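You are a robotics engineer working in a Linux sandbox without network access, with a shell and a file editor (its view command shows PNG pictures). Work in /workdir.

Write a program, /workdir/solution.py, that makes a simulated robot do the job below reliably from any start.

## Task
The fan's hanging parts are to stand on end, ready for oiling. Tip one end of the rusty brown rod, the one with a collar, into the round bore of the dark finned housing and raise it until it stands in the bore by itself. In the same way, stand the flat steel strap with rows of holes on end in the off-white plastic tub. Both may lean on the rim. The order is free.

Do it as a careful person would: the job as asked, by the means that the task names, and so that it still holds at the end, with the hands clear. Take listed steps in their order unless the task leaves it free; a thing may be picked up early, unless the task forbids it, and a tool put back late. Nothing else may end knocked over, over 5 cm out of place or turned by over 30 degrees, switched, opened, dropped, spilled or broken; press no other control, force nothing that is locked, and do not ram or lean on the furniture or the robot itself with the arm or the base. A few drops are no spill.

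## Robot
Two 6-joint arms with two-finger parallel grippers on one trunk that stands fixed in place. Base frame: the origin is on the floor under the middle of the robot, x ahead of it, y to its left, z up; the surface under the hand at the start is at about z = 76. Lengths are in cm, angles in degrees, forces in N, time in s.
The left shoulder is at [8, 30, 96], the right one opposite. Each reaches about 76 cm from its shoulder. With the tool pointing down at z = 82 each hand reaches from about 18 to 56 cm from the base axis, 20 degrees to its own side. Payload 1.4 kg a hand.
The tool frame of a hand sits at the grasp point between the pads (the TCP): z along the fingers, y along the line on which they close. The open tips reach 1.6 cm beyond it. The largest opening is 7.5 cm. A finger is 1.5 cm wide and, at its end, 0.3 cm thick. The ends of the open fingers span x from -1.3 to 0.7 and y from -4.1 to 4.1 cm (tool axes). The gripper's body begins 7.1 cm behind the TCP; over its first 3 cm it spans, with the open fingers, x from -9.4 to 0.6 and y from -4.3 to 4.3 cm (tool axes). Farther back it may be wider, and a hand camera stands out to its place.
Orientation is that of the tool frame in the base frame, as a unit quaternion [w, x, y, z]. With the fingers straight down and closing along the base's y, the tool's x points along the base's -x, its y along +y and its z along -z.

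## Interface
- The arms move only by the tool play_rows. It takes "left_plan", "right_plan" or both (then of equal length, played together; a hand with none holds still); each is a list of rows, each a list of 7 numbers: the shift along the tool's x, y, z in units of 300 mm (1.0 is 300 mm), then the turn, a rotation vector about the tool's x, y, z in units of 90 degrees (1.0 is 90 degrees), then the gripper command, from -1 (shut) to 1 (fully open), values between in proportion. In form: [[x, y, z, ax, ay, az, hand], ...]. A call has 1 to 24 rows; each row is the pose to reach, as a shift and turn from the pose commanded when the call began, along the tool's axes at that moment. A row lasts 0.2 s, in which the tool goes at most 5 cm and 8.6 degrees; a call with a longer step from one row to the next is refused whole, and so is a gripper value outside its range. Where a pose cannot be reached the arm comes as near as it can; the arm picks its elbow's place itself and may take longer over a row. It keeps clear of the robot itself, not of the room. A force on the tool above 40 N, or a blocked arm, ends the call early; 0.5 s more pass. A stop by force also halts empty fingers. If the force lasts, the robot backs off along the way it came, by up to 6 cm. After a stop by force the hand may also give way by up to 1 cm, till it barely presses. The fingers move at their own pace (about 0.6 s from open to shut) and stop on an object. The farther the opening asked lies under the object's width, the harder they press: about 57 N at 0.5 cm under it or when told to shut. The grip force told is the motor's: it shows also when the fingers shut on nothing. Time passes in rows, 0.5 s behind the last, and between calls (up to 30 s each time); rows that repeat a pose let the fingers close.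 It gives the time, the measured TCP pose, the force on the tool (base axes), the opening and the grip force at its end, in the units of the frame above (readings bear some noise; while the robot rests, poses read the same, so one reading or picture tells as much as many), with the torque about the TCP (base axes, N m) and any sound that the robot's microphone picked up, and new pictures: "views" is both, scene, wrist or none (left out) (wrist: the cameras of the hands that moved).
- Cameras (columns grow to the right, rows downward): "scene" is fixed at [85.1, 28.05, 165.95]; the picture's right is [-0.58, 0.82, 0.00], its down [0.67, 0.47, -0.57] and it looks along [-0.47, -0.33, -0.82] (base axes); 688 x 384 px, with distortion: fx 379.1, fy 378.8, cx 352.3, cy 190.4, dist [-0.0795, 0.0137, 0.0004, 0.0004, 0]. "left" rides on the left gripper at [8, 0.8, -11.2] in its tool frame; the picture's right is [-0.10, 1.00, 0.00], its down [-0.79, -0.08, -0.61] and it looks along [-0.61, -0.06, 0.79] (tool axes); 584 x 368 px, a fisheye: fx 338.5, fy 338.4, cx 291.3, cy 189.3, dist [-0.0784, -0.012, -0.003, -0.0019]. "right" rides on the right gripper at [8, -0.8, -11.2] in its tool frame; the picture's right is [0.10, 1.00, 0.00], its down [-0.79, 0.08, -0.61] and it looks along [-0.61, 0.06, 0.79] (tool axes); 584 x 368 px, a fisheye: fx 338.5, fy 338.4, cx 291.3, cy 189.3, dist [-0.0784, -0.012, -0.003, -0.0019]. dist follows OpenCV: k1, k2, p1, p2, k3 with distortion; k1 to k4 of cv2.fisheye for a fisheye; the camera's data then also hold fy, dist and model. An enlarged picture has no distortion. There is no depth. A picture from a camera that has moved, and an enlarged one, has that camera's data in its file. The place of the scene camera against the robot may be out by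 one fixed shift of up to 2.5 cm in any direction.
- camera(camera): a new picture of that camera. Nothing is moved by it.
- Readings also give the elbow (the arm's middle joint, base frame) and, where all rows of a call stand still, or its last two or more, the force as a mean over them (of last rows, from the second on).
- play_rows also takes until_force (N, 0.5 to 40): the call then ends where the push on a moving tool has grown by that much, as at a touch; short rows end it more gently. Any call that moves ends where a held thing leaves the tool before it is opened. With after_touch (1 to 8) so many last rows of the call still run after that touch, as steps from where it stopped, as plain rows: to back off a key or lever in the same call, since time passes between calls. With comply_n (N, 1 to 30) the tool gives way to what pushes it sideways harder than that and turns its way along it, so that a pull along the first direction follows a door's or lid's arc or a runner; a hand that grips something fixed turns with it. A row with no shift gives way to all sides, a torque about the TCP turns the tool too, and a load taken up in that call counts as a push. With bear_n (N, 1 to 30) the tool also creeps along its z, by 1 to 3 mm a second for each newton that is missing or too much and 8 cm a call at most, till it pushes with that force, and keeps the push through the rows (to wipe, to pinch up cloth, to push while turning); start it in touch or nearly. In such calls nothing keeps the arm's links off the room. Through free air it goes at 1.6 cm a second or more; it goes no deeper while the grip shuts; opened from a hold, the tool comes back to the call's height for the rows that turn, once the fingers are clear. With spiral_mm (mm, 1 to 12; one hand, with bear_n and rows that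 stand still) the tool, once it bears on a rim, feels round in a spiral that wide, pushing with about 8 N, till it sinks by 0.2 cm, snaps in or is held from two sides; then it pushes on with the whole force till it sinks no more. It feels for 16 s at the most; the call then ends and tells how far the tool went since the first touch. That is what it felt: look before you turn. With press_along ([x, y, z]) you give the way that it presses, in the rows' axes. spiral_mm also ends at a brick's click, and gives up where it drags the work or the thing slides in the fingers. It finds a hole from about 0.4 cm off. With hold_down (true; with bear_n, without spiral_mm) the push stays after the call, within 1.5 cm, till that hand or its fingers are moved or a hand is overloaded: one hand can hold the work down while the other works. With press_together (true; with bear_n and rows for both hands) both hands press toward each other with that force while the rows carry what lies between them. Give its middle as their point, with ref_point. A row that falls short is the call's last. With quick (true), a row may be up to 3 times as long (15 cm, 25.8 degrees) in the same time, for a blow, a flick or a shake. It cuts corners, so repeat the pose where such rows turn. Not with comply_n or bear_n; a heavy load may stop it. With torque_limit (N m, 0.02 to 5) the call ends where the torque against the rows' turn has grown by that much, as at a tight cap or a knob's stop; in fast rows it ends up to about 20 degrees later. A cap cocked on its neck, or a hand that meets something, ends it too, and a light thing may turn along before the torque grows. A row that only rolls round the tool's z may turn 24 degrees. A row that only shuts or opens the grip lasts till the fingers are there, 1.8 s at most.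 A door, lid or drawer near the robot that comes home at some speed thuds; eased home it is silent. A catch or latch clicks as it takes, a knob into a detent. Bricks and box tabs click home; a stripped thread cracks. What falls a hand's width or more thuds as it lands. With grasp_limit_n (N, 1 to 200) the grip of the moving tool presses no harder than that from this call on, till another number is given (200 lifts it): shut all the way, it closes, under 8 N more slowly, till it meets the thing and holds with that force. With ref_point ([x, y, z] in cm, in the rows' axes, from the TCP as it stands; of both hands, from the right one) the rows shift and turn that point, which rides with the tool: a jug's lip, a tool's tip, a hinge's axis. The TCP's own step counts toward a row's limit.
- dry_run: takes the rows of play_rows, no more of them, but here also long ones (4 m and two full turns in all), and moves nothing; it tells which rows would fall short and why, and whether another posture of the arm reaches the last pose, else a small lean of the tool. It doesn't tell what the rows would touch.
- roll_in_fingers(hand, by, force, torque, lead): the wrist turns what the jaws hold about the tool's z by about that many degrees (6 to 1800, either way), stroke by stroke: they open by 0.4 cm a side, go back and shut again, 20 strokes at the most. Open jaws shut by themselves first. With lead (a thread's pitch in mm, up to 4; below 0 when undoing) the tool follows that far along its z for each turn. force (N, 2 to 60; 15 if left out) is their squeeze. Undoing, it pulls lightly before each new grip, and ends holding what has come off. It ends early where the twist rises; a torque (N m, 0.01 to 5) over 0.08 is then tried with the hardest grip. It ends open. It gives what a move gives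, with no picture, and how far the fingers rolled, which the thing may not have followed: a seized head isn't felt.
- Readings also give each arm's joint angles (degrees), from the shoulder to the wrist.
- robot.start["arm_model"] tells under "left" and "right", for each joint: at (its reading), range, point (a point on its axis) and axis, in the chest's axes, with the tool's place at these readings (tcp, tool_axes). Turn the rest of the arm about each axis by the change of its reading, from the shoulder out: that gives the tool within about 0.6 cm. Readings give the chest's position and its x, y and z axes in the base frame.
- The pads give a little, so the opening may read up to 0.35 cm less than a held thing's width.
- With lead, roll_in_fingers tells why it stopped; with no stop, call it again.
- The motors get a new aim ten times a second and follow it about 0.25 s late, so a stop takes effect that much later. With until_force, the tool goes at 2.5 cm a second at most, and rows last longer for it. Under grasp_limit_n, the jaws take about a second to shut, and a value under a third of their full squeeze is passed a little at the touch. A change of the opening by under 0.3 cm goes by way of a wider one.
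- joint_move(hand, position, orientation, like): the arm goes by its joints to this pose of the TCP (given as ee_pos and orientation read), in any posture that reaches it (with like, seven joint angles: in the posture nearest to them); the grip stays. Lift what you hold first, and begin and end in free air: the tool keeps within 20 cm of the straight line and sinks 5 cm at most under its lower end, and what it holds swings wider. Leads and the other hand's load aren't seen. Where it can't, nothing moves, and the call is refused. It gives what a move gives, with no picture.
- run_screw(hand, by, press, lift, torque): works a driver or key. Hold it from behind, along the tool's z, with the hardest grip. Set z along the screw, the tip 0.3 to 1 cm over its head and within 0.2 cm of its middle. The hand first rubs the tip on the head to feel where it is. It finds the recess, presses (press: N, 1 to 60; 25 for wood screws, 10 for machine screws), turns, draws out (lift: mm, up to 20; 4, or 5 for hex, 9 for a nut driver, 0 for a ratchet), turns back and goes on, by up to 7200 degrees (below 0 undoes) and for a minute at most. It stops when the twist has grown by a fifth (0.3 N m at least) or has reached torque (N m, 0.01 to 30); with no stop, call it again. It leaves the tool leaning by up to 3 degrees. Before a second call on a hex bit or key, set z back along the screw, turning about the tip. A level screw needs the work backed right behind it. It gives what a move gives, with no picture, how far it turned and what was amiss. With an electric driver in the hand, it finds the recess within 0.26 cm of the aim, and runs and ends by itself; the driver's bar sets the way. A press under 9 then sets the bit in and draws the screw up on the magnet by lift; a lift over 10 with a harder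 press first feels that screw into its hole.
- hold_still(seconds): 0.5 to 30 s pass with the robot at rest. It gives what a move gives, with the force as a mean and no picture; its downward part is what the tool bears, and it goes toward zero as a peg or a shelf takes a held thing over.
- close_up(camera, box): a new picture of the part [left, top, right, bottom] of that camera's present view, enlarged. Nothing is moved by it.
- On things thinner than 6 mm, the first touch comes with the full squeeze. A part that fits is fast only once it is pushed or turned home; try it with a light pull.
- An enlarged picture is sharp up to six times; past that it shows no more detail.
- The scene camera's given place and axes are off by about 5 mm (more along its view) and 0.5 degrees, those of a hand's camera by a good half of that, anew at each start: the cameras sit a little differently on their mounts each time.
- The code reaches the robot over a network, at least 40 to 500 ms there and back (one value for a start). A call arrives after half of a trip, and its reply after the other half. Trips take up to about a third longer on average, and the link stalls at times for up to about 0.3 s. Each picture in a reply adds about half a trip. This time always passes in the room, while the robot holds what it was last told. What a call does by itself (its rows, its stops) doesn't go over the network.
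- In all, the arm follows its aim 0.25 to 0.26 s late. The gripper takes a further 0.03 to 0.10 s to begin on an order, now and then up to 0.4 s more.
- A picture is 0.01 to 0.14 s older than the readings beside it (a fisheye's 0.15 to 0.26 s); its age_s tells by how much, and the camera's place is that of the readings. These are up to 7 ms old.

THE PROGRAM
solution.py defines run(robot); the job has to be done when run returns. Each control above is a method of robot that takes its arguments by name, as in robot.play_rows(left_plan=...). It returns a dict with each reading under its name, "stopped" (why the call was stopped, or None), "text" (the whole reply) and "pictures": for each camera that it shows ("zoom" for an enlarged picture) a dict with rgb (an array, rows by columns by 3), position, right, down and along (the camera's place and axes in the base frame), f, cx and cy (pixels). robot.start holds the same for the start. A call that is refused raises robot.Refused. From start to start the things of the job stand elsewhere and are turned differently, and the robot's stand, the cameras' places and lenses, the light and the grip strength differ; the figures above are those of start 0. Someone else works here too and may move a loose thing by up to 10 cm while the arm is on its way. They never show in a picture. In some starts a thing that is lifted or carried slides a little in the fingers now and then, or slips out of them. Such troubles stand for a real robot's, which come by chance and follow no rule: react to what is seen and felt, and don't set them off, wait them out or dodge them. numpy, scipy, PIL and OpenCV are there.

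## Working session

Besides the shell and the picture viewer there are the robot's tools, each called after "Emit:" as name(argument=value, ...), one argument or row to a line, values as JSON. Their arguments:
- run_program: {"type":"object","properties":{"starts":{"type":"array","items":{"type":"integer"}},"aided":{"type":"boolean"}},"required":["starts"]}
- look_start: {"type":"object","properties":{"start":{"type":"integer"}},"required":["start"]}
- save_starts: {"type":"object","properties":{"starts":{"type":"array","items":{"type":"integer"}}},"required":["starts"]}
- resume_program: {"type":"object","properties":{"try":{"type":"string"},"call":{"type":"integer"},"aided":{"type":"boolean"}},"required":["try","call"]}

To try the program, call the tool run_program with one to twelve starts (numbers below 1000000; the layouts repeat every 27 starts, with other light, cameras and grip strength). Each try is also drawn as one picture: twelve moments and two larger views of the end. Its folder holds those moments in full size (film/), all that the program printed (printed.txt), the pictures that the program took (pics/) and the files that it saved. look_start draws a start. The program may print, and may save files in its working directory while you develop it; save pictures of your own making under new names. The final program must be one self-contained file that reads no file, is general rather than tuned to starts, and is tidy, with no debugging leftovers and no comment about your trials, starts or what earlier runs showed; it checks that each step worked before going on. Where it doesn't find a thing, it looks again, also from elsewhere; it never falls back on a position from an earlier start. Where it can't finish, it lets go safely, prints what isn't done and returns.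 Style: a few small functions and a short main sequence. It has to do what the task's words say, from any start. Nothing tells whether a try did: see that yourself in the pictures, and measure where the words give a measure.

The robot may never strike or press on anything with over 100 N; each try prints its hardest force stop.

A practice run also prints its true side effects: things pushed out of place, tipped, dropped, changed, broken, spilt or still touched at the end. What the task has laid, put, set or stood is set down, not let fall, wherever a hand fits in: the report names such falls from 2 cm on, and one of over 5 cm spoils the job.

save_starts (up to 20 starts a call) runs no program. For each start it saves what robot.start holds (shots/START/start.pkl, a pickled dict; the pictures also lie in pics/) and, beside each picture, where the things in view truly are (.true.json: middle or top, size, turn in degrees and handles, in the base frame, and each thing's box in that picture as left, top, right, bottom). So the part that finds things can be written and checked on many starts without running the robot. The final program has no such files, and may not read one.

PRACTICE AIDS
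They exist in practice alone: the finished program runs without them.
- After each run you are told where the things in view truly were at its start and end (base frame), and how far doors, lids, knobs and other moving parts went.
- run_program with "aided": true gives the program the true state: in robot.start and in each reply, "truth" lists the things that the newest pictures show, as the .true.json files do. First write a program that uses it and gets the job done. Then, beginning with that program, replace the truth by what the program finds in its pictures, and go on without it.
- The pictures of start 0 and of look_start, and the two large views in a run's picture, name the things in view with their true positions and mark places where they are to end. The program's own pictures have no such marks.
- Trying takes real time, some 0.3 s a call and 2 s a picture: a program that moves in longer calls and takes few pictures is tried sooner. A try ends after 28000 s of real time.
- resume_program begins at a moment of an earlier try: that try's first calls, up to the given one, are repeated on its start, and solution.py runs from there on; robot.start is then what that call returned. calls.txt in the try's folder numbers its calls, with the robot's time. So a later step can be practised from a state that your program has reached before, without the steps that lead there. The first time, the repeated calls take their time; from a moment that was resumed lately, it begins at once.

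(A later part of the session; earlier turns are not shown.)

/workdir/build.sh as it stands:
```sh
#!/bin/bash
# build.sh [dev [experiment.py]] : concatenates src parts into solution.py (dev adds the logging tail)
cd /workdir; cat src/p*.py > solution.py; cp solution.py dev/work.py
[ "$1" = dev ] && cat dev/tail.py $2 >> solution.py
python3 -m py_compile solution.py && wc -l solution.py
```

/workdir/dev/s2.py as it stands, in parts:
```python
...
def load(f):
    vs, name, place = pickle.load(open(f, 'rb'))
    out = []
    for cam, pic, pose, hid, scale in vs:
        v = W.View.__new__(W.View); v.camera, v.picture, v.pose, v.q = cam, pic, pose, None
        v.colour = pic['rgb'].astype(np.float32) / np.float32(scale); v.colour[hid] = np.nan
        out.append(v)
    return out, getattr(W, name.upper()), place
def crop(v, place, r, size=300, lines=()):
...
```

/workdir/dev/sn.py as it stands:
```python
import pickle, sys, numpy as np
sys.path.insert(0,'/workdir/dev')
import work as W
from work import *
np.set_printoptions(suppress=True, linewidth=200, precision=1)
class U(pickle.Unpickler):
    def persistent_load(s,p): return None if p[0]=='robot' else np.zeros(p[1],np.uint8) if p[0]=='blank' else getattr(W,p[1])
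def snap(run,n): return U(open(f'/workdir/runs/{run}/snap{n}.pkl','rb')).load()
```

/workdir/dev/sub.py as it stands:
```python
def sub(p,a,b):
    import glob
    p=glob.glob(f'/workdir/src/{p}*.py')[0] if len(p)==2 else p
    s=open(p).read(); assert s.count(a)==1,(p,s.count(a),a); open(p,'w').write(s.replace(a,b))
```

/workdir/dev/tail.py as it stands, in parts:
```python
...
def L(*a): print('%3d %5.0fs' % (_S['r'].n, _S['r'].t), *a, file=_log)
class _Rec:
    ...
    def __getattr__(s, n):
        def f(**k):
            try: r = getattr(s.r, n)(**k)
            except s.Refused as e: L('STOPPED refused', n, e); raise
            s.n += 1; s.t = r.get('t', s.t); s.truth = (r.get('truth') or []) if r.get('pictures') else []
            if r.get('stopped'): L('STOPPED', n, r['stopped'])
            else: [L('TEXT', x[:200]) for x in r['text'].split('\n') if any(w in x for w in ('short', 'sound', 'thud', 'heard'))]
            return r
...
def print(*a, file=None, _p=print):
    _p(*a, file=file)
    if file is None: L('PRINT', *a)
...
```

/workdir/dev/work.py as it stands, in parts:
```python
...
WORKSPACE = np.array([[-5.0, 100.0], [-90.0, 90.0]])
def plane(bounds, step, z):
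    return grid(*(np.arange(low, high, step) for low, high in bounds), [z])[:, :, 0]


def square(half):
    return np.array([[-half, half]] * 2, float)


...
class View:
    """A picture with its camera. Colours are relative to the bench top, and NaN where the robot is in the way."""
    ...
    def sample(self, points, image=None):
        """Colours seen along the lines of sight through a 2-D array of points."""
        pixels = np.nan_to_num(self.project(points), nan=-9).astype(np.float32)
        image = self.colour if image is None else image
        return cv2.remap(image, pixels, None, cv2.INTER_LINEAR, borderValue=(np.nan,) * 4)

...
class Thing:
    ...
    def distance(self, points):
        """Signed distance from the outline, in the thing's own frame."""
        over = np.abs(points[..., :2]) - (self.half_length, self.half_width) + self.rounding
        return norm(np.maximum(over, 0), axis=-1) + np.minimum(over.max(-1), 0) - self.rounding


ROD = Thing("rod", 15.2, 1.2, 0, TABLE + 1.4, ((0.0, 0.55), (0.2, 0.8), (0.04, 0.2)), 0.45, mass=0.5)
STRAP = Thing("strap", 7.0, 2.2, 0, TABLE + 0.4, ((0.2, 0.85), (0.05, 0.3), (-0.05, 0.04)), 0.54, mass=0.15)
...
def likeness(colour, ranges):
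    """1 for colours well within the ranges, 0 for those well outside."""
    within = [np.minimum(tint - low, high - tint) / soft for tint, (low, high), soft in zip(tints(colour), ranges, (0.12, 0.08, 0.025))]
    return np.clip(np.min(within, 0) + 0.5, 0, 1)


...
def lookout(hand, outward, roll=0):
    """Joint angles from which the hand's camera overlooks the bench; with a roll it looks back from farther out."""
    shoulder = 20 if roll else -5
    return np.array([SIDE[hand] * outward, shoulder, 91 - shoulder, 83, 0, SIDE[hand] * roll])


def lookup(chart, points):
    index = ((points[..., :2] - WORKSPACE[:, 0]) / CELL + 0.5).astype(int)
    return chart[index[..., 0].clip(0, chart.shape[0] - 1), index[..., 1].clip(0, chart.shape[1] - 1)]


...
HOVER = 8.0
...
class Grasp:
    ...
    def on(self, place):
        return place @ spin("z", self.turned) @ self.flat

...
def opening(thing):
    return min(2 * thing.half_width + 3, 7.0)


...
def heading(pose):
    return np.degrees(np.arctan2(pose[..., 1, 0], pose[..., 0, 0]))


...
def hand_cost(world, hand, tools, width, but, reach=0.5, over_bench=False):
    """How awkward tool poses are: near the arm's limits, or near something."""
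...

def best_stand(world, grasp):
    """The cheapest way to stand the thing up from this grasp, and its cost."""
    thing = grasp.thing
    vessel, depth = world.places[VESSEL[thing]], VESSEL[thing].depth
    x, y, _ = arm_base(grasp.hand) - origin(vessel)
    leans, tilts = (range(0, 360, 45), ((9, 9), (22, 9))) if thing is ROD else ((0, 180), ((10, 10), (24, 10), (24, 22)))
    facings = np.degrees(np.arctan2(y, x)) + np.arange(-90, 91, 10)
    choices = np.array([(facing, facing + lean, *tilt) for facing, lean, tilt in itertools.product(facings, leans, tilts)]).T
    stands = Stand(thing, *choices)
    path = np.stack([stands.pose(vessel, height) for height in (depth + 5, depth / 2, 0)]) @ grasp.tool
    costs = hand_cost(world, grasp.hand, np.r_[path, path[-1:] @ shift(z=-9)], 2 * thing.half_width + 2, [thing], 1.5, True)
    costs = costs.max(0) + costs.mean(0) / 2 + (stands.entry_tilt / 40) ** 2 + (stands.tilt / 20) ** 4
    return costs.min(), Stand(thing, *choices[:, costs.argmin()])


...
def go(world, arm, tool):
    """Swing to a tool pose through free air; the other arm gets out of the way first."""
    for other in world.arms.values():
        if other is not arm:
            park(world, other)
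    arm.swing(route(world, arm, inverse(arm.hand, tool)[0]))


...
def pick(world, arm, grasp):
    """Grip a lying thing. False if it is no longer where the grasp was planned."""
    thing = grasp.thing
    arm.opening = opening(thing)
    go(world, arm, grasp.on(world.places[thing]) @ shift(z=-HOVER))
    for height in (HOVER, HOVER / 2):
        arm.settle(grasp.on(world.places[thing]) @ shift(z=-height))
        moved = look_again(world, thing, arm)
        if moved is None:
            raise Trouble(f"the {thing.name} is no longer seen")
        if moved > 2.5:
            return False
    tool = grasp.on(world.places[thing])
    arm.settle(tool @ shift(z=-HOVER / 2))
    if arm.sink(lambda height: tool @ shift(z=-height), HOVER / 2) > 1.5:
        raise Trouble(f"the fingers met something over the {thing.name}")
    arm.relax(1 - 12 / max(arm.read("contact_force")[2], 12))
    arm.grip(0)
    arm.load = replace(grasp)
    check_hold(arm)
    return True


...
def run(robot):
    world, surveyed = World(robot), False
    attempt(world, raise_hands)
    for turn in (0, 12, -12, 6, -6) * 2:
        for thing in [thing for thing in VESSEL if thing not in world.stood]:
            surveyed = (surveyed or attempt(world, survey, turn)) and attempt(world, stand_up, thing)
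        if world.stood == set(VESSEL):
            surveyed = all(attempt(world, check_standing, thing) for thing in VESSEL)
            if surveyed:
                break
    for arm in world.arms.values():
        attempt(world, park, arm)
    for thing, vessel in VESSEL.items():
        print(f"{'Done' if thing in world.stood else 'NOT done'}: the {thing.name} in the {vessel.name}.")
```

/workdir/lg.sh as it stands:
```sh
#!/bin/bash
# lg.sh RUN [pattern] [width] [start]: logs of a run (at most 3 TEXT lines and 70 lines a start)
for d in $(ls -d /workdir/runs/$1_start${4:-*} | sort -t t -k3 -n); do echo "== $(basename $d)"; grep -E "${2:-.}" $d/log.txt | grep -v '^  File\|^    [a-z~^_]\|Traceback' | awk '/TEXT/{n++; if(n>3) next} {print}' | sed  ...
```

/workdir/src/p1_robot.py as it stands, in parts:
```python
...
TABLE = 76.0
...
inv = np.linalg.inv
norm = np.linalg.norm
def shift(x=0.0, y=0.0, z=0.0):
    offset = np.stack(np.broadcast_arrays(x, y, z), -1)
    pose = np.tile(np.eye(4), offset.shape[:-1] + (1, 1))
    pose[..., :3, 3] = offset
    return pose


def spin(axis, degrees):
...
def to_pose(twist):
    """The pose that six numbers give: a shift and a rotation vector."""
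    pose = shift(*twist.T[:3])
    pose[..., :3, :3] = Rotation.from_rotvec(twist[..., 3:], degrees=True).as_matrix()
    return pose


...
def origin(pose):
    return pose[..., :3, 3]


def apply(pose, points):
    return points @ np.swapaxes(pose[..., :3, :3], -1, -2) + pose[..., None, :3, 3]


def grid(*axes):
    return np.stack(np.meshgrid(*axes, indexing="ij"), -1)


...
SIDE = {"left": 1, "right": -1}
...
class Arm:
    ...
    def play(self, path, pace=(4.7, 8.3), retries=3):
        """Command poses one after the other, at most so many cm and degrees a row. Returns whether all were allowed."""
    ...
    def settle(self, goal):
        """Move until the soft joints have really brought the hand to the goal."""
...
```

```bash
cd /workdir && sed -n '5,16p' runs/034_start24/log.txt | cut -c1-200; cd dev && cat > ch.py <<'EOF'
from sn import *
import cv2
def chart(w,th=STRAP,r=22,path='/workdir/pics/a.png',extra=None):
    c=origin(w.places[th]);P=plane(square(r)+c[:2,None],0.1,TABLE)
    h=lookup(w.ceiling,P)-TABLE
    im=cv2.applyColorMap(np.uint8(np.clip(h/12,0,1)*255),cv2.COLORMAP_JET)
    im[np.abs(th.distance(apply(inv(w.places[th]),P)))<0.1]=255
    return im[::-1,::-1].copy()
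if __name__=='__main__':
    import json
    from PIL import Image
    ims=[]
    for run,n in zip(sys.argv[1::2],sys.argv[2::2]):
        w=snap(run,int(n))[0]
        pic=json.load(open(f'/workdir/runs/{run}/pics/000_scene.json'));rgb=cv2.imread(f'/workdir/runs/{run}/pics/000_scene.png')
        c=origin(w.places[STRAP]);P=plane(square(22)+c[:2,None],0.1,TABLE)
        ims.append(np.hstack([chart(w),w.scene.sample(P,rgb)[::-1,::-1]]))
    cv2.imwrite('/workdir/pics/a.png',np.vstack(ims))
EOF
ls ../runs/034_start2[24]/snap*|head -20|tr '\n' ' '; python3 ch.py 034_start24 37 034_start22 41 || python3 ch.py 034_start24 37 034_start22 38
```

```text
 37    71s SURVEY (37s) rss 314 errors {'left': array([-0.6,  0.2, -0.5, -1. ,  1.7, -3. ]), 'right': array([ 1.9,  0.2, -1.1, -2.2, -2.1,  2.9])}
 37    71s     strap [56.3 13.2 76.4] hd 47 tilt -0 TRUE [55.4 12.7 76.2] yaw 136.0 tilt 0 z [76.0, 76.4]
 37    71s     tub [ 81.7 -13.4  84.7] hd 0 tilt -0 TRUE [ 80.5 -14.1  80.3] yaw -25.0 tilt 0 z [76.0, 84.7]
 37    71s     rod [46.2 -6.5 77.4] hd 79 tilt -0 TRUE [45.1 -6.9 77.5] yaw -101.0 tilt 1 z [75.5, 79.5]
 37    71s     housing [78.7 31.5 89.5] hd 0 tilt -0 TRUE [78.1 30.8 75.9] yaw 135.0 tilt None z None
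 37    71s PLAN strap take 23.8 l turn180 off-4 side-0 pitch-20 RELAY -> [34.1 -1.  76.4] hd -55 tilt -0 (1s)
 42   113s   look strap 0.72 moved 0.3 [56.1 13.4 76.4] hd 47 tilt -0 matches 243 TRUE [55.4 12.7 76.2] yaw 136.0 tilt 0 z [76.0, 76.4]
 46   125s   look strap 0.66 moved 0.1 [56.1 13.4 76.4] hd 47 tilt -0 matches 231 TRUE [55.4 12.7 76.2] yaw 136.0 tilt 0 z [76.0, 76.4]
 49   136s   trace 4.4/0.6/4 4.3/1.4/6 4.2/2.2/12
 49   136s   sink -> 2.6 l w 7.01 g 0 F [-9.6  4.3  5.7] lag [ 0.2 -0.5  2.2] 
 49   136s PRINT the fingers met something over the strap
 52   141s   released
../runs/034_start22/snap122.pkl ../runs/034_start22/snap38.pkl ../runs/034_start22/snap61.pkl ../runs/034_start24/snap106.pkl ../runs/034_start24/snap152.pkl ../runs/034_start24/snap202.pkl ../runs/034_start24/snap245.pkl ../runs/034_start24/snap264.pkl ../runs/034_start24/snap306.pkl ../runs/034_start24/snap324.pkl ../runs/034_start24/snap367.pkl ../runs/034_start24/snap37.pkl ../runs/034_start24/snap387.pkl ../runs/034_start24/snap436.pkl ../runs/034_start24/snap458.pkl ../runs/034_start24/snap87.pkl Traceback (most recent call last):
  File "/workdir/dev/ch.py", line 14, in <module>
    w=snap(run,int(n))[0]
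      ~~~~^^^^^^^^^^^^
  File "/workdir/dev/sn.py", line 8, in snap
    def snap(run,n): return U(open(f'/workdir/runs/{run}/snap{n}.pkl','rb')).load()
                              ~~~~^^^^^^^^^^^^^^^^^^^^^^^^^^^^^^^^^^^^^^^^^
FileNotFoundError: [Errno 2] No such file or directory: '/workdir/runs/034_start22/snap41.pkl'
```

View /workdir/pics/a.png

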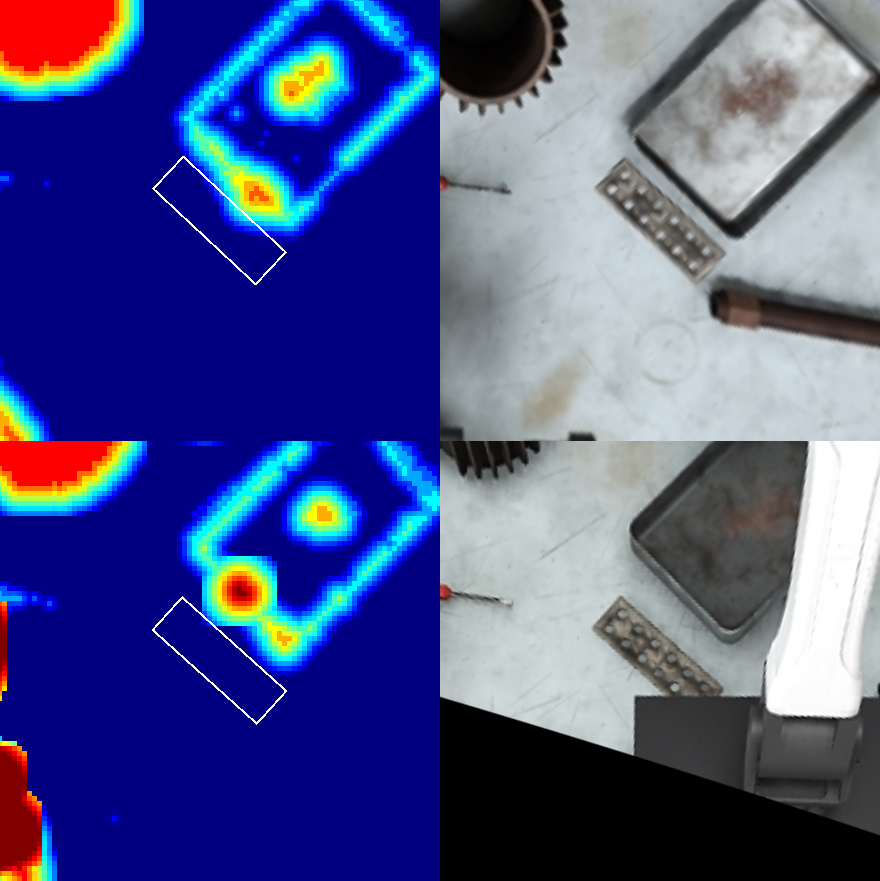

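```bash
cd /workdir/dev && python3 - <<'EOF'
from sub import sub
sub('p5','''def best_stand(world, grasp):''','''def grasp_pose(world, grasp):
    """The tool pose that takes the thing where it is; a little to one side if a finger comes close to something else."""
    asides = np.linspace(-0.8, 0.8, 5)
    tools = grasp.on(world.places[grasp.thing]) @ shift(y=asides)
    return tools[np.argmin(hand_cost(world, grasp.hand, tools, opening(grasp.thing), [grasp.thing]) + 1.5 * asides**2)]


def best_stand(world, grasp):''')
sub('p6','''    go(world, arm, grasp.on(world.places[thing]) @ shift(z=-HOVER))
    for height in (HOVER, HOVER / 2):
        arm.settle(grasp.on(world.places[thing]) @ shift(z=-height))
''','''    go(world, arm, grasp_pose(world, grasp) @ shift(z=-HOVER))
    for height in (HOVER, HOVER / 2):
        arm.settle(grasp_pose(world, grasp) @ shift(z=-height))
''')
sub('p6',"    tool = grasp.on(world.places[thing])\n","    tool = grasp_pose(world, grasp)\n")
sub('p6',"(0, 12, -12, 6, -6) * 2:","(0, 12, -12, 6, -6) * 3:")
sub('/workdir/dev/tail.py',"L('STOPPED', n, r['stopped'])","L('STOPPED', n, r['stopped'][:70], [(r.get(h + '_gripper_width'), r.get(h + '_grasp_force')) for h in SIDE], [x for x in r['text'].split('\\n') if 'thud' in x])")
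EOF
cd .. && ./build.sh dev
```

```text
1326 solution.py
```

Emit:
run_program(
  starts=[13,14,15,16,19],
  aided=true,
)

```text
start 13: the program ran to its end; ended at 2355 s after 873 calls; force stops 0; side effects: none; picture: runs/035_start13/film.png
truly, at the start (base frame, cm): short rusty down-rod middle [30.0, -11.8, 77.5], turned 49.0 degrees; bore of the finned housing top [59.0, -49.9, 75.9], turned 45.0 degrees; slotted strap middle [45.4, -16.4, 76.2], turned 68.0 degrees; plastic tub middle [14.1, -50.9, 80.3], turned 86.0 degrees; parts tray middle [31.8, -38.9, 77.2], turned 45.0 degrees; slot insulating paper middle [45.1, -53.9, 76.0]; thin screwdriver middle [63.4, -31.5, 76.6], turned 172.0 degrees; finned motor housing middle [60.6, -51.4, 82.7], turned 45.0 degrees; hexagonal pot middle [71.3, -26.7, 78.0], turned 51.0 degrees; leather wallet middle [40.0, -63.0, 77.4], turned 31.0 degrees; combination pliers handle middle [72.6, -15.0, 76.7], turned to 0.0 degrees (shut 0.0, open 32.0); combination pliers middle [71.7, -13.2, 76.7], turned 171.0 degrees; grey fan top cover middle [69.3, -2.5, 83.3], turned 85.0 degrees; grey fan stator middle [69.3, -2.5, 85.3], turned 85.0 degrees; grey fan bottom cover middle [69.3, -2.5, 79.4], turned 85.0 degrees; short screwdriver middle [76.1, -19.3, 77.0], turned -173.0 degrees
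truly, at the end (base frame, cm): short rusty down-rod middle [65.7, -34.2, 79.7], turned 21.0 degrees; bore of the finned housing top [59.0, -49.9, 75.9], turned 45.0 degrees; slotted strap middle [13.9, -51.7, 81.6], turned -32.0 degrees; plastic tub middle [14.6, -50.6, 80.3], turned 84.0 degrees; rewound fan stator middle [7.1, -77.8, 83.7], turned 115.0 degrees; rewound fan bottom cover middle [7.1, -77.8, 77.8], turned 115.0 degrees; oil can middle [-13.1, -77.5, 85.3], turned 65.0 degrees; parts tray middle [31.8, -38.9, 77.2], turned 45.0 degrees; leather wallet middle [40.0, -63.0, 77.4], turned 31.0 degrees; burnt fan stator middle [34.6, -79.9, 83.7], turned 65.0 degrees
truly, parts that move: combination pliers handle turns from 0 (shut) to 32 (open) degrees: 0 at the start, 0 to 0 on the way, 0 at the end; tare key slides from 0 (shut) to 2 (open) mm: -0 at the start, -0 to -0 on the way, -0 at the end
stopped in row 7 (right hand): the held thing left the tool; the commanded pose is now the measured one
stopped in row 1 (right hand): the held thing left the tool; the commanded pose is now the measured one
stopped in row 1 (right hand): the held thing left the tool; the commanded pose is now the measured one
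row 1 steps farther than a row can; nothing moved
stopped in row 8 (right hand): the held thing left the tool; the commanded pose is now the measured one
the rod is not seen standing in the housing
the rod is not seen standing in the housing
the rod is not seen standing in the housing
the rod is not seen standing in the housing
the rod is not seen standing in the housing
the rod is not seen standing in the housing
the rod is not seen standing in the housing
the rod is not seen standing in the housing
the rod is not seen standing in the housing
the rod is not seen standing in the housing
the rod is not seen standing in the housing
Done: the strap in the tub.
NOT done: the rod in the housing.

start 14: the program ran to its end; ended at 364 s after 169 calls; force stops 0; side effects: none; picture: runs/035_start14/film.png
truly, at the start (base frame, cm): short rusty down-rod middle [23.9, 8.4, 77.5], turned -64.0 degrees; bore of the finned housing top [53.4, 55.5, 75.9], turned 135.0 degrees; slotted strap middle [28.6, 44.1, 76.2], turned -69.0 degrees; plastic tub middle [62.3, 20.2, 80.3], turned 135.0 degrees; parts tray middle [42.4, 28.3, 77.2], turned 135.0 degrees; slot insulating paper middle [57.4, 41.6, 76.0]; leather wallet middle [66.5, 36.4, 77.4], turned 121.0 degrees; finned motor housing middle [54.9, 57.0, 82.7], turned 135.0 degrees; thin screwdriver middle [35.0, 59.9, 76.6], turned -98.0 degrees; hexagonal pot middle [30.3, 67.7, 78.0], turned 141.0 degrees; oil can middle [81.0, -16.6, 85.3], turned 155.0 degrees; burnt fan stator middle [83.4, 31.1, 83.7], turned 155.0 degrees
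truly, at the end (base frame, cm): short rusty down-rod middle [54.4, 51.5, 91.2], turned -95.0 degrees; slotted strap middle [66.4, 22.5, 83.3], turned -59.0 degrees; plastic tub middle [62.9, 20.3, 80.3], turned 133.0 degrees; grey fan top cover middle [6.1, 65.8, 83.3], turned 175.0 degrees; grey fan stator middle [6.1, 65.8, 85.3], turned 175.0 degrees; grey fan bottom cover middle [6.1, 65.8, 79.4], turned 175.0 degrees; notebook middle [5.7, 70.6, 76.8], turned 95.0 degrees; combination pliers middle [16.8, 68.2, 76.7], turned -99.0 degrees; combination pliers handle middle [18.5, 69.1, 76.7], turned to 0.0 degrees (shut 0.0, open 32.0); hexagonal pot middle [30.3, 67.7, 78.0], turned 141.0 degrees; short screwdriver middle [22.8, 72.5, 77.0], turned -83.0 degrees; pin punch middle [14.8, 78.5, 76.4], turned -92.0 degrees; thin screwdriver middle [35.0, 59.9, 76.6], turned -98.0 degrees; steel scale pan middle [1.0, 85.3, 81.6], turned 135.0 degrees; wire scale middle [-5.7, 82.6, 77.7], turned 115.0 degrees; old capacitor middle [9.7, 86.2, 77.0], turned 107.0 degrees
truly, parts that move: combination pliers handle turns from 0 (shut) to 32 (open) degrees: 0 at the start, 0 to 0 on the way, 0 at the end
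Done: the strap in the tub.
Done: the rod in the housing.

start 15: the program ran to its end; ended at 493 s after 243 calls; force stops 0; side effects: none; picture: runs/035_start15/film.png
truly, at the start (base frame, cm): short rusty down-rod middle [40.9, 7.6, 77.5], turned -50.0 degrees; bore of the finned housing top [53.4, 55.5, 75.9], turned 135.0 degrees; slotted strap middle [19.9, 41.6, 76.2], turned 88.0 degrees; plastic tub middle [57.5, 12.0, 80.3], turned 110.0 degrees; parts tray middle [42.4, 28.3, 77.2], turned 135.0 degrees; slot insulating paper middle [57.4, 41.6, 76.0]; leather wallet middle [66.5, 36.4, 77.4], turned 121.0 degrees; finned motor housing middle [54.9, 57.0, 82.7], turned 135.0 degrees; thin screwdriver middle [35.0, 59.9, 76.6], turned -98.0 degrees; hexagonal pot middle [30.3, 67.7, 78.0], turned 141.0 degrees; oil can middle [81.0, -16.6, 85.3], turned 155.0 degrees; burnt fan stator middle [83.4, 31.1, 83.7], turned 155.0 degrees; burnt fan bottom cover middle [83.4, 31.1, 77.8], turned 155.0 degrees
truly, at the end (base frame, cm): short rusty down-rod middle [51.2, 59.2, 90.9], turned 139.0 degrees; bore of the finned housing top [53.4, 55.5, 75.9], turned 135.0 degrees; slotted strap middle [62.3, 11.2, 83.3], turned 71.0 degrees; plastic tub middle [58.6, 12.1, 80.3], turned 110.0 degrees; grey fan top cover middle [6.1, 65.8, 83.3], turned 175.0 degrees; grey fan stator middle [6.1, 65.8, 85.3], turned 175.0 degrees; grey fan bottom cover middle [6.1, 65.8, 79.4], turned 175.0 degrees; combination pliers middle [16.8, 68.2, 76.7], turned -99.0 degrees; notebook middle [5.7, 70.6, 76.8], turned 95.0 degrees; combination pliers handle middle [18.5, 69.1, 76.7], turned to 0.0 degrees (shut 0.0, open 32.0); hexagonal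 pot middle [30.3, 67.7, 78.0], turned 141.0 degrees; short screwdriver middle [22.8, 72.5, 77.0], turned -83.0 degrees; pin punch middle [14.8, 78.5, 76.4], turned -92.0 degrees; thin screwdriver middle [35.0, 59.9, 76.6], turned -98.0 degrees; steel scale pan middle [1.0, 85.3, 81.6], turned 135.0 degrees; wire scale middle [-5.7, 82.6, 77.7], turned 115.0 degrees
truly, parts that move: combination pliers handle turns from 0 (shut) to 32 (open) degrees: 0 at the start, 0 to 0 on the way, 0 at the end
the left hand does not hold the rod
stopped in row 1 (left hand): the held thing left the tool; the commanded pose is now the measured one
Done: the strap in the tub.
Done: the rod in the housing.

start 16: the program ran to its end; ended at 341 s after 180 calls; force stops 0; side effects: none; picture: runs/035_start16/film.png
truly, at the start (base frame, cm): short rusty down-rod middle [28.0, 16.2, 77.4], turned -82.0 degrees; bore of the finned housing top [64.0, 59.0, 75.9], turned 135.0 degrees; slotted strap middle [25.9, 51.1, 76.2], turned 105.0 degrees; plastic tub middle [69.1, 21.3, 80.3], turned 137.0 degrees; parts tray middle [53.0, 31.8, 77.2], turned 135.0 degrees; slot insulating paper middle [68.0, 45.1, 76.0]; thin screwdriver middle [45.6, 63.4, 76.6], turned -98.0 degrees; finned motor housing middle [65.5, 60.6, 82.7], turned 135.0 degrees; leather wallet middle [77.1, 40.0, 77.4], turned 121.0 degrees; hexagonal pot middle [40.9, 71.3, 78.0], turned 141.0 degrees
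truly, at the end (base frame, cm): short rusty down-rod middle [61.9, 62.7, 91.2], turned 124.0 degrees; slotted strap middle [73.3, 21.3, 83.3], turned 84.0 degrees; plastic tub middle [69.5, 21.3, 80.3], turned 136.0 degrees; grey fan top cover middle [16.6, 69.3, 83.3], turned 174.0 degrees; grey fan stator middle [16.6, 69.3, 85.3], turned 174.0 degrees; grey fan bottom cover middle [16.6, 69.3, 79.4], turned 174.0 degrees; notebook middle [16.3, 74.2, 76.8], turned 95.0 degrees; combination pliers middle [27.4, 71.7, 76.7], turned -99.0 degrees; combination pliers handle middle [29.1, 72.6, 76.7], turned to 0.0 degrees (shut 0.0, open 32.0); wire scale middle [4.9, 86.2, 77.7], turned 115.0 degrees; steel scale pan middle [11.6, 88.8, 81.6], turned 135.0 degrees; pin punch middle [25.4, 82.0, 76.4], turned -92.0 degrees; short screwdriver middle [33.4, 76.1, 77.0], turned -83.0 degrees
truly, parts that move: combination pliers handle turns from 0 (shut) to 32 (open) degrees: 0 at the start, 0 to 0 on the way, 0 at the end; tare key slides from 0 (shut) to 2 (open) mm: -0 at the start, -0 to -0 on the way, -0 at the end
Done: the strap in the tub.
Done: the rod in the housing.

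start 19: the program ran to its end; ended at 549 s after 249 calls; force stops 0; side effects: none; picture: runs/035_start19/film.png
truly, at the start (base frame, cm): short rusty down-rod middle [36.0, 6.1, 77.5], turned 149.0 degrees; bore of the finned housing top [78.1, 37.8, 75.9], turned 135.0 degrees; slotted strap middle [62.2, 31.9, 76.2], turned 132.0 degrees; plastic tub middle [77.5, -8.9, 80.3], turned 153.0 degrees; grey fan top cover middle [30.8, 48.1, 83.3], turned 175.0 degrees; grey fan stator middle [30.8, 48.1, 85.3], turned 175.0 degrees; grey fan bottom cover middle [30.8, 48.1, 79.4], turned 175.0 degrees; combination pliers handle middle [43.3, 51.4, 76.7], turned to 0.0 degrees (shut 0.0, open 32.0); combination pliers middle [41.5, 50.5, 76.7], turned -99.0 degrees; notebook middle [30.5, 53.0, 76.8], turned 95.0 degrees; hexagonal pot middle [55.0, 50.1, 78.0], turned 141.0 degrees; thin screwdriver middle [59.7, 42.2, 76.6], turned -98.0 degrees; short screwdriver middle [47.6, 54.9, 77.0], turned -83.0 degrees; pin punch middle [39.6, 60.8, 76.4], turned -92.0 degrees; parts tray middle [67.2, 10.6, 77.2], turned 135.0 degrees; old capacitor middle [34.5, 68.5, 77.0], turned 107.0 degrees
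truly, at the end (base frame, cm): short rusty down-rod middle [74.2, 36.5, 91.2], turned -168.0 degrees; slotted strap middle [77.4, -9.0, 81.6], turned 102.0 degrees; plastic tub middle [78.6, -8.7, 80.3], turned 154.0 degrees; tare key middle [10.3, 60.9, 78.1], slid to -0.0 (shut 0.0, open 0.2); grey fan top cover middle [30.8, 48.1, 83.3], turned 175.0 degrees; wire scale middle [19.0, 65.0, 77.7], turned 115.0 degrees; grey fan stator middle [30.8, 48.1, 85.3], turned 175.0 degrees; steel scale pan middle [25.7, 67.6, 81.6], turned 135.0 degrees; grey fan bottom cover middle [30.8, 48.1, 79.4], turned 175.0 degrees; fan canopy middle [14.3, 75.5, 78.5], turned 135.0 degrees; notebook middle [30.5, 53.0, 76.8], turned 95.0 degrees; bunch of burnt copper wire middle [29.2, 79.2, 87.9], turned -135.0 degrees; bunch of burnt copper wire middle [26.5, 81.8, 87.9], turned 135.0 degrees; winder crank middle [29.2, 82.1, 86.7], turned to 0.0 degrees (shut 0.0, open 360.0); bunch of burnt copper wire middle [31.9, 81.8, 87.9], turned -45.0 degrees; old capacitor middle [34.5, 68.5, 77.0], turned 107.0 degrees
truly, parts that move: combination pliers handle turns from 0 (shut) to 32 (open) degrees: 0 at the start, 0 to 0 on the way, 0 at the end; tare key slides from 0 (shut) to 2 (open) mm: -0 at the start, -0 to -0 on the way, -0 at the end; turn counter turns from 0 (shut) to 360 (open) degrees: 0 at the start, 0 to 0 on the way, 0 at the end; winder crank turns from 0 (shut) to 360 (open) degrees: 0 at the start, 0 to 0 on the way, 0 at the end
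Done: the strap in the tub.
Done: the rod in the housing.
```

```bash
cd /workdir; for d in runs/035_*; do echo $d $(stat -c '%w' $d/log.txt | cut -c12-19) $(stat -c '%y' $d/log.txt | cut -c12-19); done
./lg.sh 035 'PLAN|PRINT|STOPPED|released|HOVER|Error|TEXT|lifted|swung|find rod' 200 13 | head -48; ./lg.sh 035 'STOPPED' 200 15
```

```text
runs/035_start13 01:44:21 02:29:05
runs/035_start14 01:44:22 01:53:17
runs/035_start15 01:44:18 01:56:40
runs/035_start16 01:44:41 01:53:17
runs/035_start19 01:44:21 01:56:23
== 035_start13
36 find rod 0.86
36 PLAN strap take 0.0 r turn180 off0 side-0 pitch0 RELAY -> [45.9 -13.2 76.4] hd -82 tilt -0 (2s)
57 swung strap -4.3
57 lifted r w 4.33 g 51 F [-2.5 -0.5 -3. ] lag [-0.4 -0.2 -1.3] q4 -0.5/-0.3 | load [45.4 -16.6 81.9] hd 158 tilt -1 TRUE [45.6 -16.5 81.9] yaw 68.0 tilt 0 z [81.6, 82.1]
77 released r w 7.00 g 0 F [-0.2 -0.4 -2.4] lag [-0.4 -0.1 -0.7] TRUE [46.1 -13. 76.2] yaw 9.0 tilt 0 z [76.0, 76.4]
77 PLAN strap take 0.1 r turn180 off4.7 side-0 pitch30 STAND (1s)
102 swung strap -4.4
103 STOPPED play_rows stopped in row 7 (right hand): the held thing left the tool; the comma [(0.36, 0.1), (0.0, 39.2)] []
104 PRINT stopped in row 7 (right hand): the held thing left the tool
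108 released r w 5.01 g 0 F [2.2 0.1 0. ] lag [-0. 0.2 0.3] TRUE [45.3 -13.7 76.2] yaw 10.0 tilt 0 z [76.0, 76.4]
143 find rod 0.86
143 PLAN rod take 0.0 r turn0 off3 side-0 pitch12 STAND (5s)
165 swung rod 24.9
166 STOPPED play_rows stopped in row 1 (right hand): the held thing left the tool; the comma [(0.36, 0.1), (0.0, 39.7)] []
167 PRINT stopped in row 1 (right hand): the held thing left the tool
171 released r w 4.98 g 0 F [-3. -1.9 -1. ] lag [0.1 -0.1 0.1] TRUE [29.6 -11.3 77.3] yaw 47.0 tilt 30 z [74.9, 79.7]
205 find rod 0.84
205 PLAN strap take 0.1 r turn180 off4.7 side-0 pitch30 STAND (1s)
227 swung strap -5.0
229 swung strap -4.1
229 lifted r w 4.35 g 51 F [0.2 -0.8 -2.9] lag [-0.2 -0.4 -1.2] q4 -0.4/-0.4 | load [44.3 -13.3 90.5] hd 100 tilt 1 TRUE [44.3 -13.3 90.7] yaw 11.0 tilt 4 z [90.2, 91.3]
233 swung strap 4.7
233 HOVER face52 lean180 tilt10/10 cost 0.9 r w 4.35 g 51 F [1.9 0.1 -2.7] lag [0.2 0.2 -0.4] q4 -0.2/0.1
254 released r w 6.84 g 0 F [-3. -0.1 -1.3] lag [-0.2 -0.1 0.1] TRUE [13.9 -51.7 81.6] yaw -32.0 tilt 46 z [76.4, 86.8]
255 PLAN rod take 0.0 r turn0 off3 side-0 pitch12 STAND (4s)
277 swung rod 32.5
278 STOPPED play_rows stopped in row 1 (right hand): the held thing left the tool; the comma [(0.36, 0.0), (0.0, 35.1)] []
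279 PRINT stopped in row 1 (right hand): the held thing left the tool
283 released r w 5.00 g 0 F [-1.8 -2.1 -1.5] lag [0.1 -0.1 -0.2] TRUE [30.1 -10.9 77.3] yaw 46.0 tilt 30 z [74.9, 79.7]
289 TEXT left hand row 7 (row 7: the arm would meet the other arm; short by 2.6 cm and 6.0 degrees)
292 TEXT left hand row 2 (row 2: the arm would meet the other arm; short by 0.5 cm and 6.0 degrees)
293 STOPPED refused play_rows row 1 steps farther than a row can; nothing moved
293 PRINT row 1 steps farther than a row can; nothing moved
327 find rod 0.85
327 PLAN rod take 0.0 r turn0 off1 side-0 pitch12 STAND (5s)
353 swung rod -2.4
355 swung rod -2.6
357 swung rod -2.6
357 lifted r w 2.18 g 51 F [3.3 0.9 -4.7] lag [0.3 0.3 -1.1] q4 -1.9/-1.0 | load [35.1 -7.1 98.7] hd -135 tilt 15 TRUE [34.6 -7.1 98.9] yaw 45.0 tilt 29 z [92.5, 105.3]
359 STOPPED play_rows stopped in row 8 (right hand): the held thing left the tool; the comma [(0.36, 0.2), (0.0, 38.8)] ['heard: thud']
360 PRINT stopped in row 8 (right hand): the held thing left the tool
364 released r w 4.96 g 0 F [4.1 1.2 2.6] lag [0.4 -0. -0. ] TRUE [65.7 -34.2 79.7] yaw 21.0 tilt 31 z [75.3, 84.1]
398 find rod 0.30
410 PRINT the rod is not seen standing in the housing
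445 find rod 0.30
457 PRINT the rod is not seen standing in the housing
489 find rod 0.20
== 035_start15
143 STOPPED play_rows stopped in row 1 (left hand): the held thing left the tool; the comman [(0.01, 45.2), (0.45, 0.1)] []
```

View /workdir/runs/035_start13/film.png

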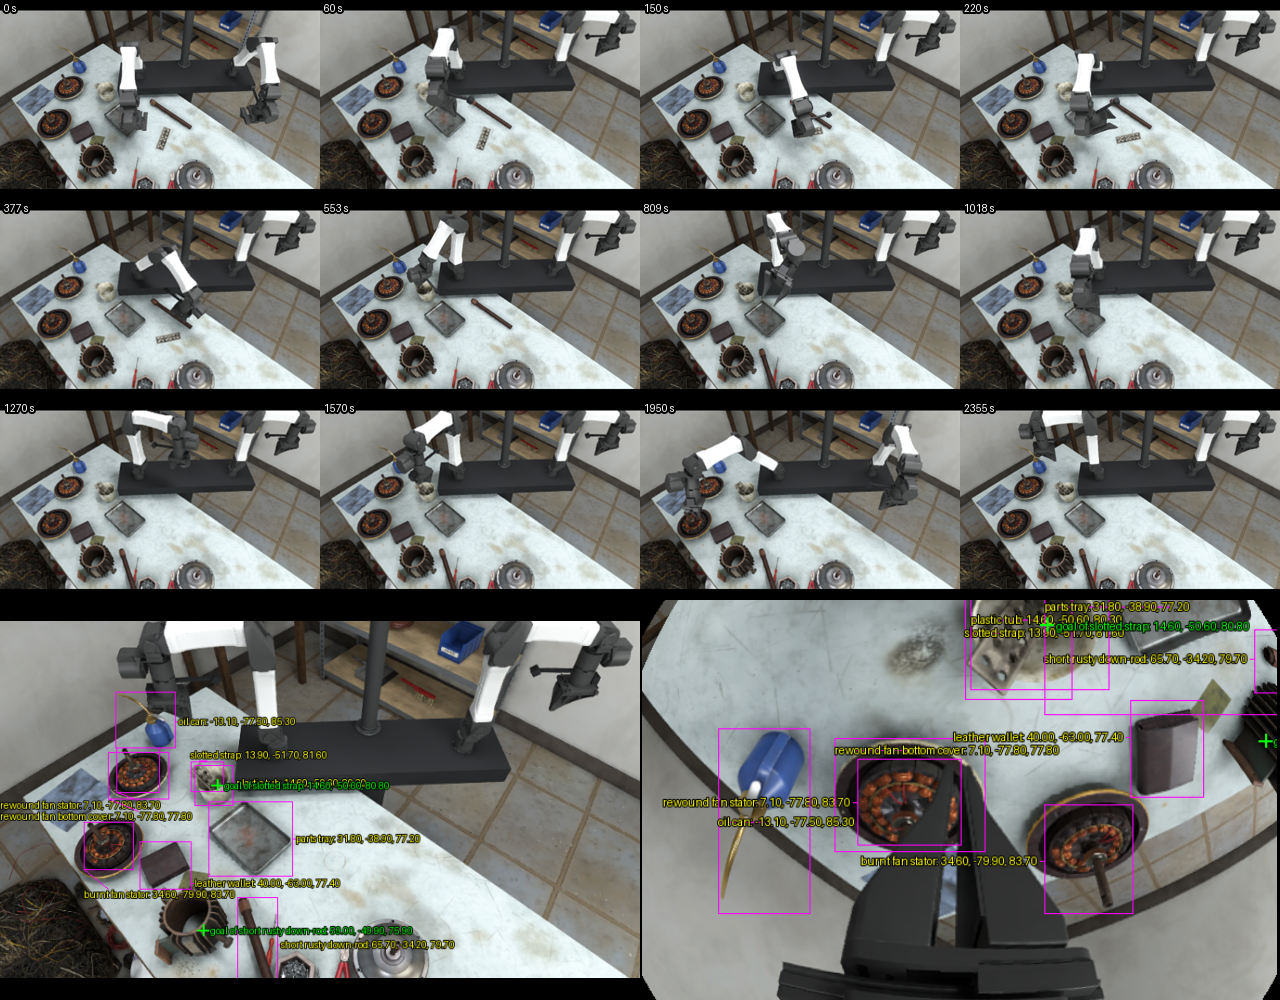

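```bash
cd /workdir/dev
cat >> sn.py <<'EOF'
import json, glob, cv2
class FA:
    def __init__(s,h,q): s.hand,s.q=h,q
    def angles(s): return s.q
    def read(s,n): return 0.4
def views_of(run,n):
    "survey views of a snap with their pictures"
    w=snap(run,n)[0];js=[(f,json.load(open(f))) for f in sorted(glob.glob(f'/workdir/runs/{run}/pics/*.json'))];out=[];last=-1
    for v in w.views:
        p=v.picture
        c=[i for i,(f,j) in enumerate(js) if i>last and np.allclose(j['position'],p['position'],atol=.011) and abs(j['cx']-p['cx'])<.1 and abs(j['cy']-p['cy'])<.1 and abs(j['f']-p['f'])<.1]
        last=c[0];p['rgb']=cv2.imread(js[last][0][:-4]+'png')[...,::-1].copy()
        arms={h:FA(h,v.q if h==v.camera else lookout(h,85)) for h in SIDE}
        x=View(v.camera,p,arms);x.pose=v.pose;out.append(x)
    return w,out
EOF
python3 - <<'EOF'
from sn import *
from s2 import crop
rows=[]
for run,n,c in (('032_start3',186,(49.5,-.5,86)),('035_start13',398,(65.7,-34.2,74))):
    w,vs=views_of(run,n);print(len(vs))
    P=shift(*c);seen=[v for v in vs if np.isfinite(v.sample(origin(P)[None,None]+(0,0,5))).all()]
    print([v.camera for v in seen])
    ims=[crop(v,P,15,220) for v in seen][:7];rows.append(np.hstack(ims+[0*ims[0]]*(7-len(ims))))
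cv2.imwrite('/workdir/pics/a.png',np.vstack(rows)[...,::-1])
EOF
```

```text
20
['left', 'left', 'right', 'right', 'scene']
18
['left', 'left', 'right', 'right', 'right', 'scene']
```

View /workdir/pics/a.png

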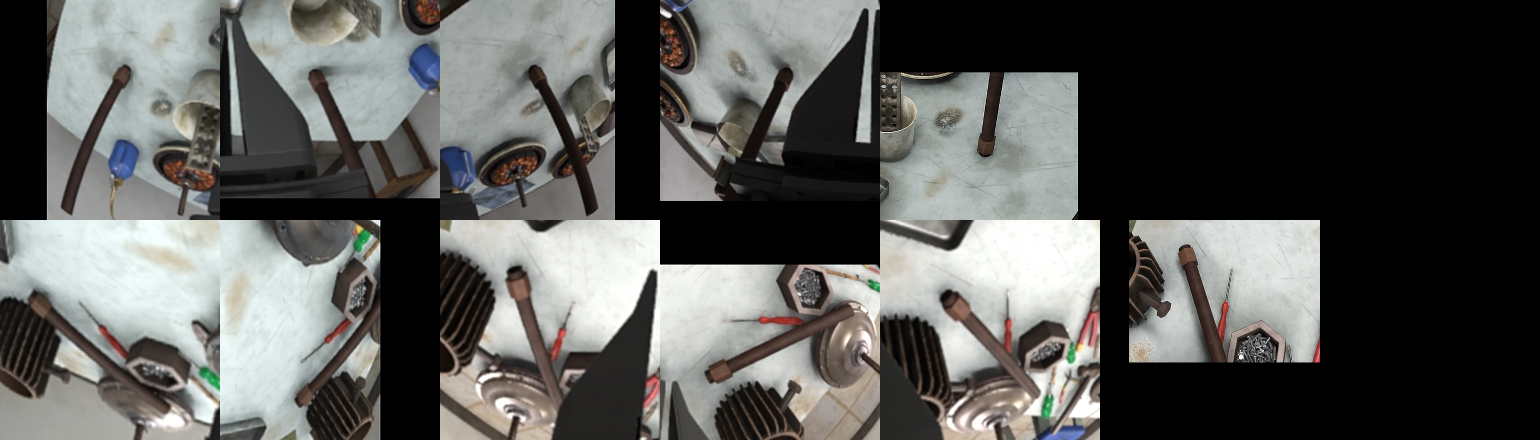

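```bash
cd /workdir/dev && cat > f1.py <<'EOF'
from sn import *
import time
def pooled(layers):
    """The mean of arrays, one from each view, in which NaN means unseen; what a single view sees counts less."""
    total = count = 0
    for n, layer in enumerate(layers):
        total, count = total + np.nan_to_num(layer), count + np.isfinite(layer)
    return total / np.maximum(count, min(n + 1, 2))
def traits(view, thing, poses, buried):
    middle = apply(poses, origin(shift(np.linspace(0.3, 2 * thing.half_length - buried, 14 if buried else 22) - thing.half_length)))
    sight = middle[:, 0] - origin(view.pose)
    across = np.cross(poses[:, :3, 0], sight / norm(sight, axis=1, keepdims=True))
    broadside = norm(across, axis=1, keepdims=True)
    across = across / broadside if thing is ROD else poses[:, :3, 1]
    lines = (thing.half_width + 0.35, thing.half_width - 0.3, 1.0)
    colour = np.array([[view.sample(middle + side * line * across[:, None]) for side in (1, -1)] for line in lines])
    grey = np.log(colour.mean(-1) + 0.1)
    sides = likeness(colour[1], thing.colour) * np.tanh(np.abs(grey[0] - grey[1]) / 0.2) * np.minimum(2 * broadside, 1)
    return np.r_[[sides], np.tanh((ndimage.convolve1d(grey[1:], (1, -2, 1)) / 0.2) ** 2)]
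def shown(views, thing, poses, buried=0):
    sides, margins, holes = pooled(traits(view, thing, poses, buried) for view in views).mean(3)
    return sides.min(0) * ((1 if thing is ROD else holes.min(0)) - margins.mean(0))
def refine(score, poses, spread):
    chance = np.random.default_rng(0)
    for size in (1, 0.5, 0.25, 0.12):
        poses = np.resize(poses, (5000, 4, 4)) @ to_pose(chance.normal(0, size, (5000, 6)) * spread)
        scores = score(poses)
        poses = poses[np.argsort(-scores)[:100]]
    return scores.max(), poses[0]
def find_fallen(w, views, thing):
    points = grid(*(np.arange(*span) for span in WORKSPACE), TABLE + np.arange(2 * thing.half_length))
    like = pooled(likeness(view.sample(points.reshape(len(points), -1, 3)), thing.colour) for view in views).reshape(points.shape[:3]) ** 2
    ridge = (like - 2 * ndimage.gaussian_filter(like, 2.5)) * (lookup(w.off_bench, points) < 14)
    chance = np.random.default_rng(0)
    middles = points.reshape(-1, 3)[np.argsort(-ridge.ravel())[:1500]].repeat(150, 0)
    poses = shift(*middles.T) @ spin("z", chance.uniform(0, 360, len(middles))) @ spin("y", 90 * chance.uniform(0, 1, len(middles)) ** 2)
    line = apply(poses, origin(shift(np.linspace(-1, 1, 9) * (thing.half_length - 1)))) - points[0, 0, 0]
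    scores = ndimage.map_coordinates(ridge, line.T, order=1).mean(0) - 0.02 * line[:, -1, 2]
    seeds = poses[np.argsort(-scores)[:500]]
    print('seed', scores.max().round(2), origin(seeds[0]), seeds[0, :3, 0].round(2))
    return refine(lambda poses: shown(views, thing, poses), seeds, (1.5, 0.7, 0.7, 8, 3, 3))
if __name__ == '__main__':
  for a in sys.argv[1:]:
    run, n, names = a.split(':'); w, vs = views_of(run, int(n))
    for th in [{'r': ROD, 's': STRAP}[c] for c in names]:
        t = time.time(); s, p = find_fallen(w, vs, th)
        print(run, n, th.name, '%.2f' % s, origin(p), 'hd %.0f tilt %.0f' % (heading(p), np.degrees(np.arcsin(-p[2, 0]))), 'roll %.0f' % np.degrees(np.arcsin(p[2, 1])), '| flat', origin(w.places[th]) if th in w.places else None, '%.0fs' % (time.time() - t))
EOF
python3 f1.py 032_start3:186:rs 035_start13:398:rs 035_start13:36:rs
```

```text
seed 0.62 [49. -1. 77.] [ 0.  0. -1.]
032_start3 186 rod 0.54 [49.3 -0.7 91.7] hd -160 tilt 90 roll 0 | flat None 19s
seed 0.38 [22. -8. 78.] [ 0.4 -0.3 -0.8]
032_start3 186 strap 0.03 [-2.3 69.9 74.1] hd 168 tilt 46 roll 2 | flat None 17s
seed 0.38 [ 65. -34.  80.] [-0.9 -0.3 -0.1]
035_start13 398 rod 0.38 [ 66.  -34.3  79.6] hd -160 tilt 9 roll -21 | flat None 16s
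seed 0.37 [ 10. -73.  78.] [-0.2 -0.7 -0.7]
035_start13 398 strap 0.07 [  9.4 -69.2  80. ] hd -61 tilt 41 roll -11 | flat None 16s
seed 0.41 [ 52. -58.  77.] [-0.  0. -1.]
035_start13 36 rod 0.56 [ 29.7 -12.2  77.3] hd 48 tilt 0 roll 15 | flat [ 30.1 -11.8  77.4] 16s
seed 0.4 [  3. -60.  76.] [-0.6 -0.4 -0.7]
035_start13 36 strap 0.42 [ 45.6 -16.6  76.3] hd -22 tilt -2 roll 1 | flat [ 45.3 -16.5  76.4] 15s
```

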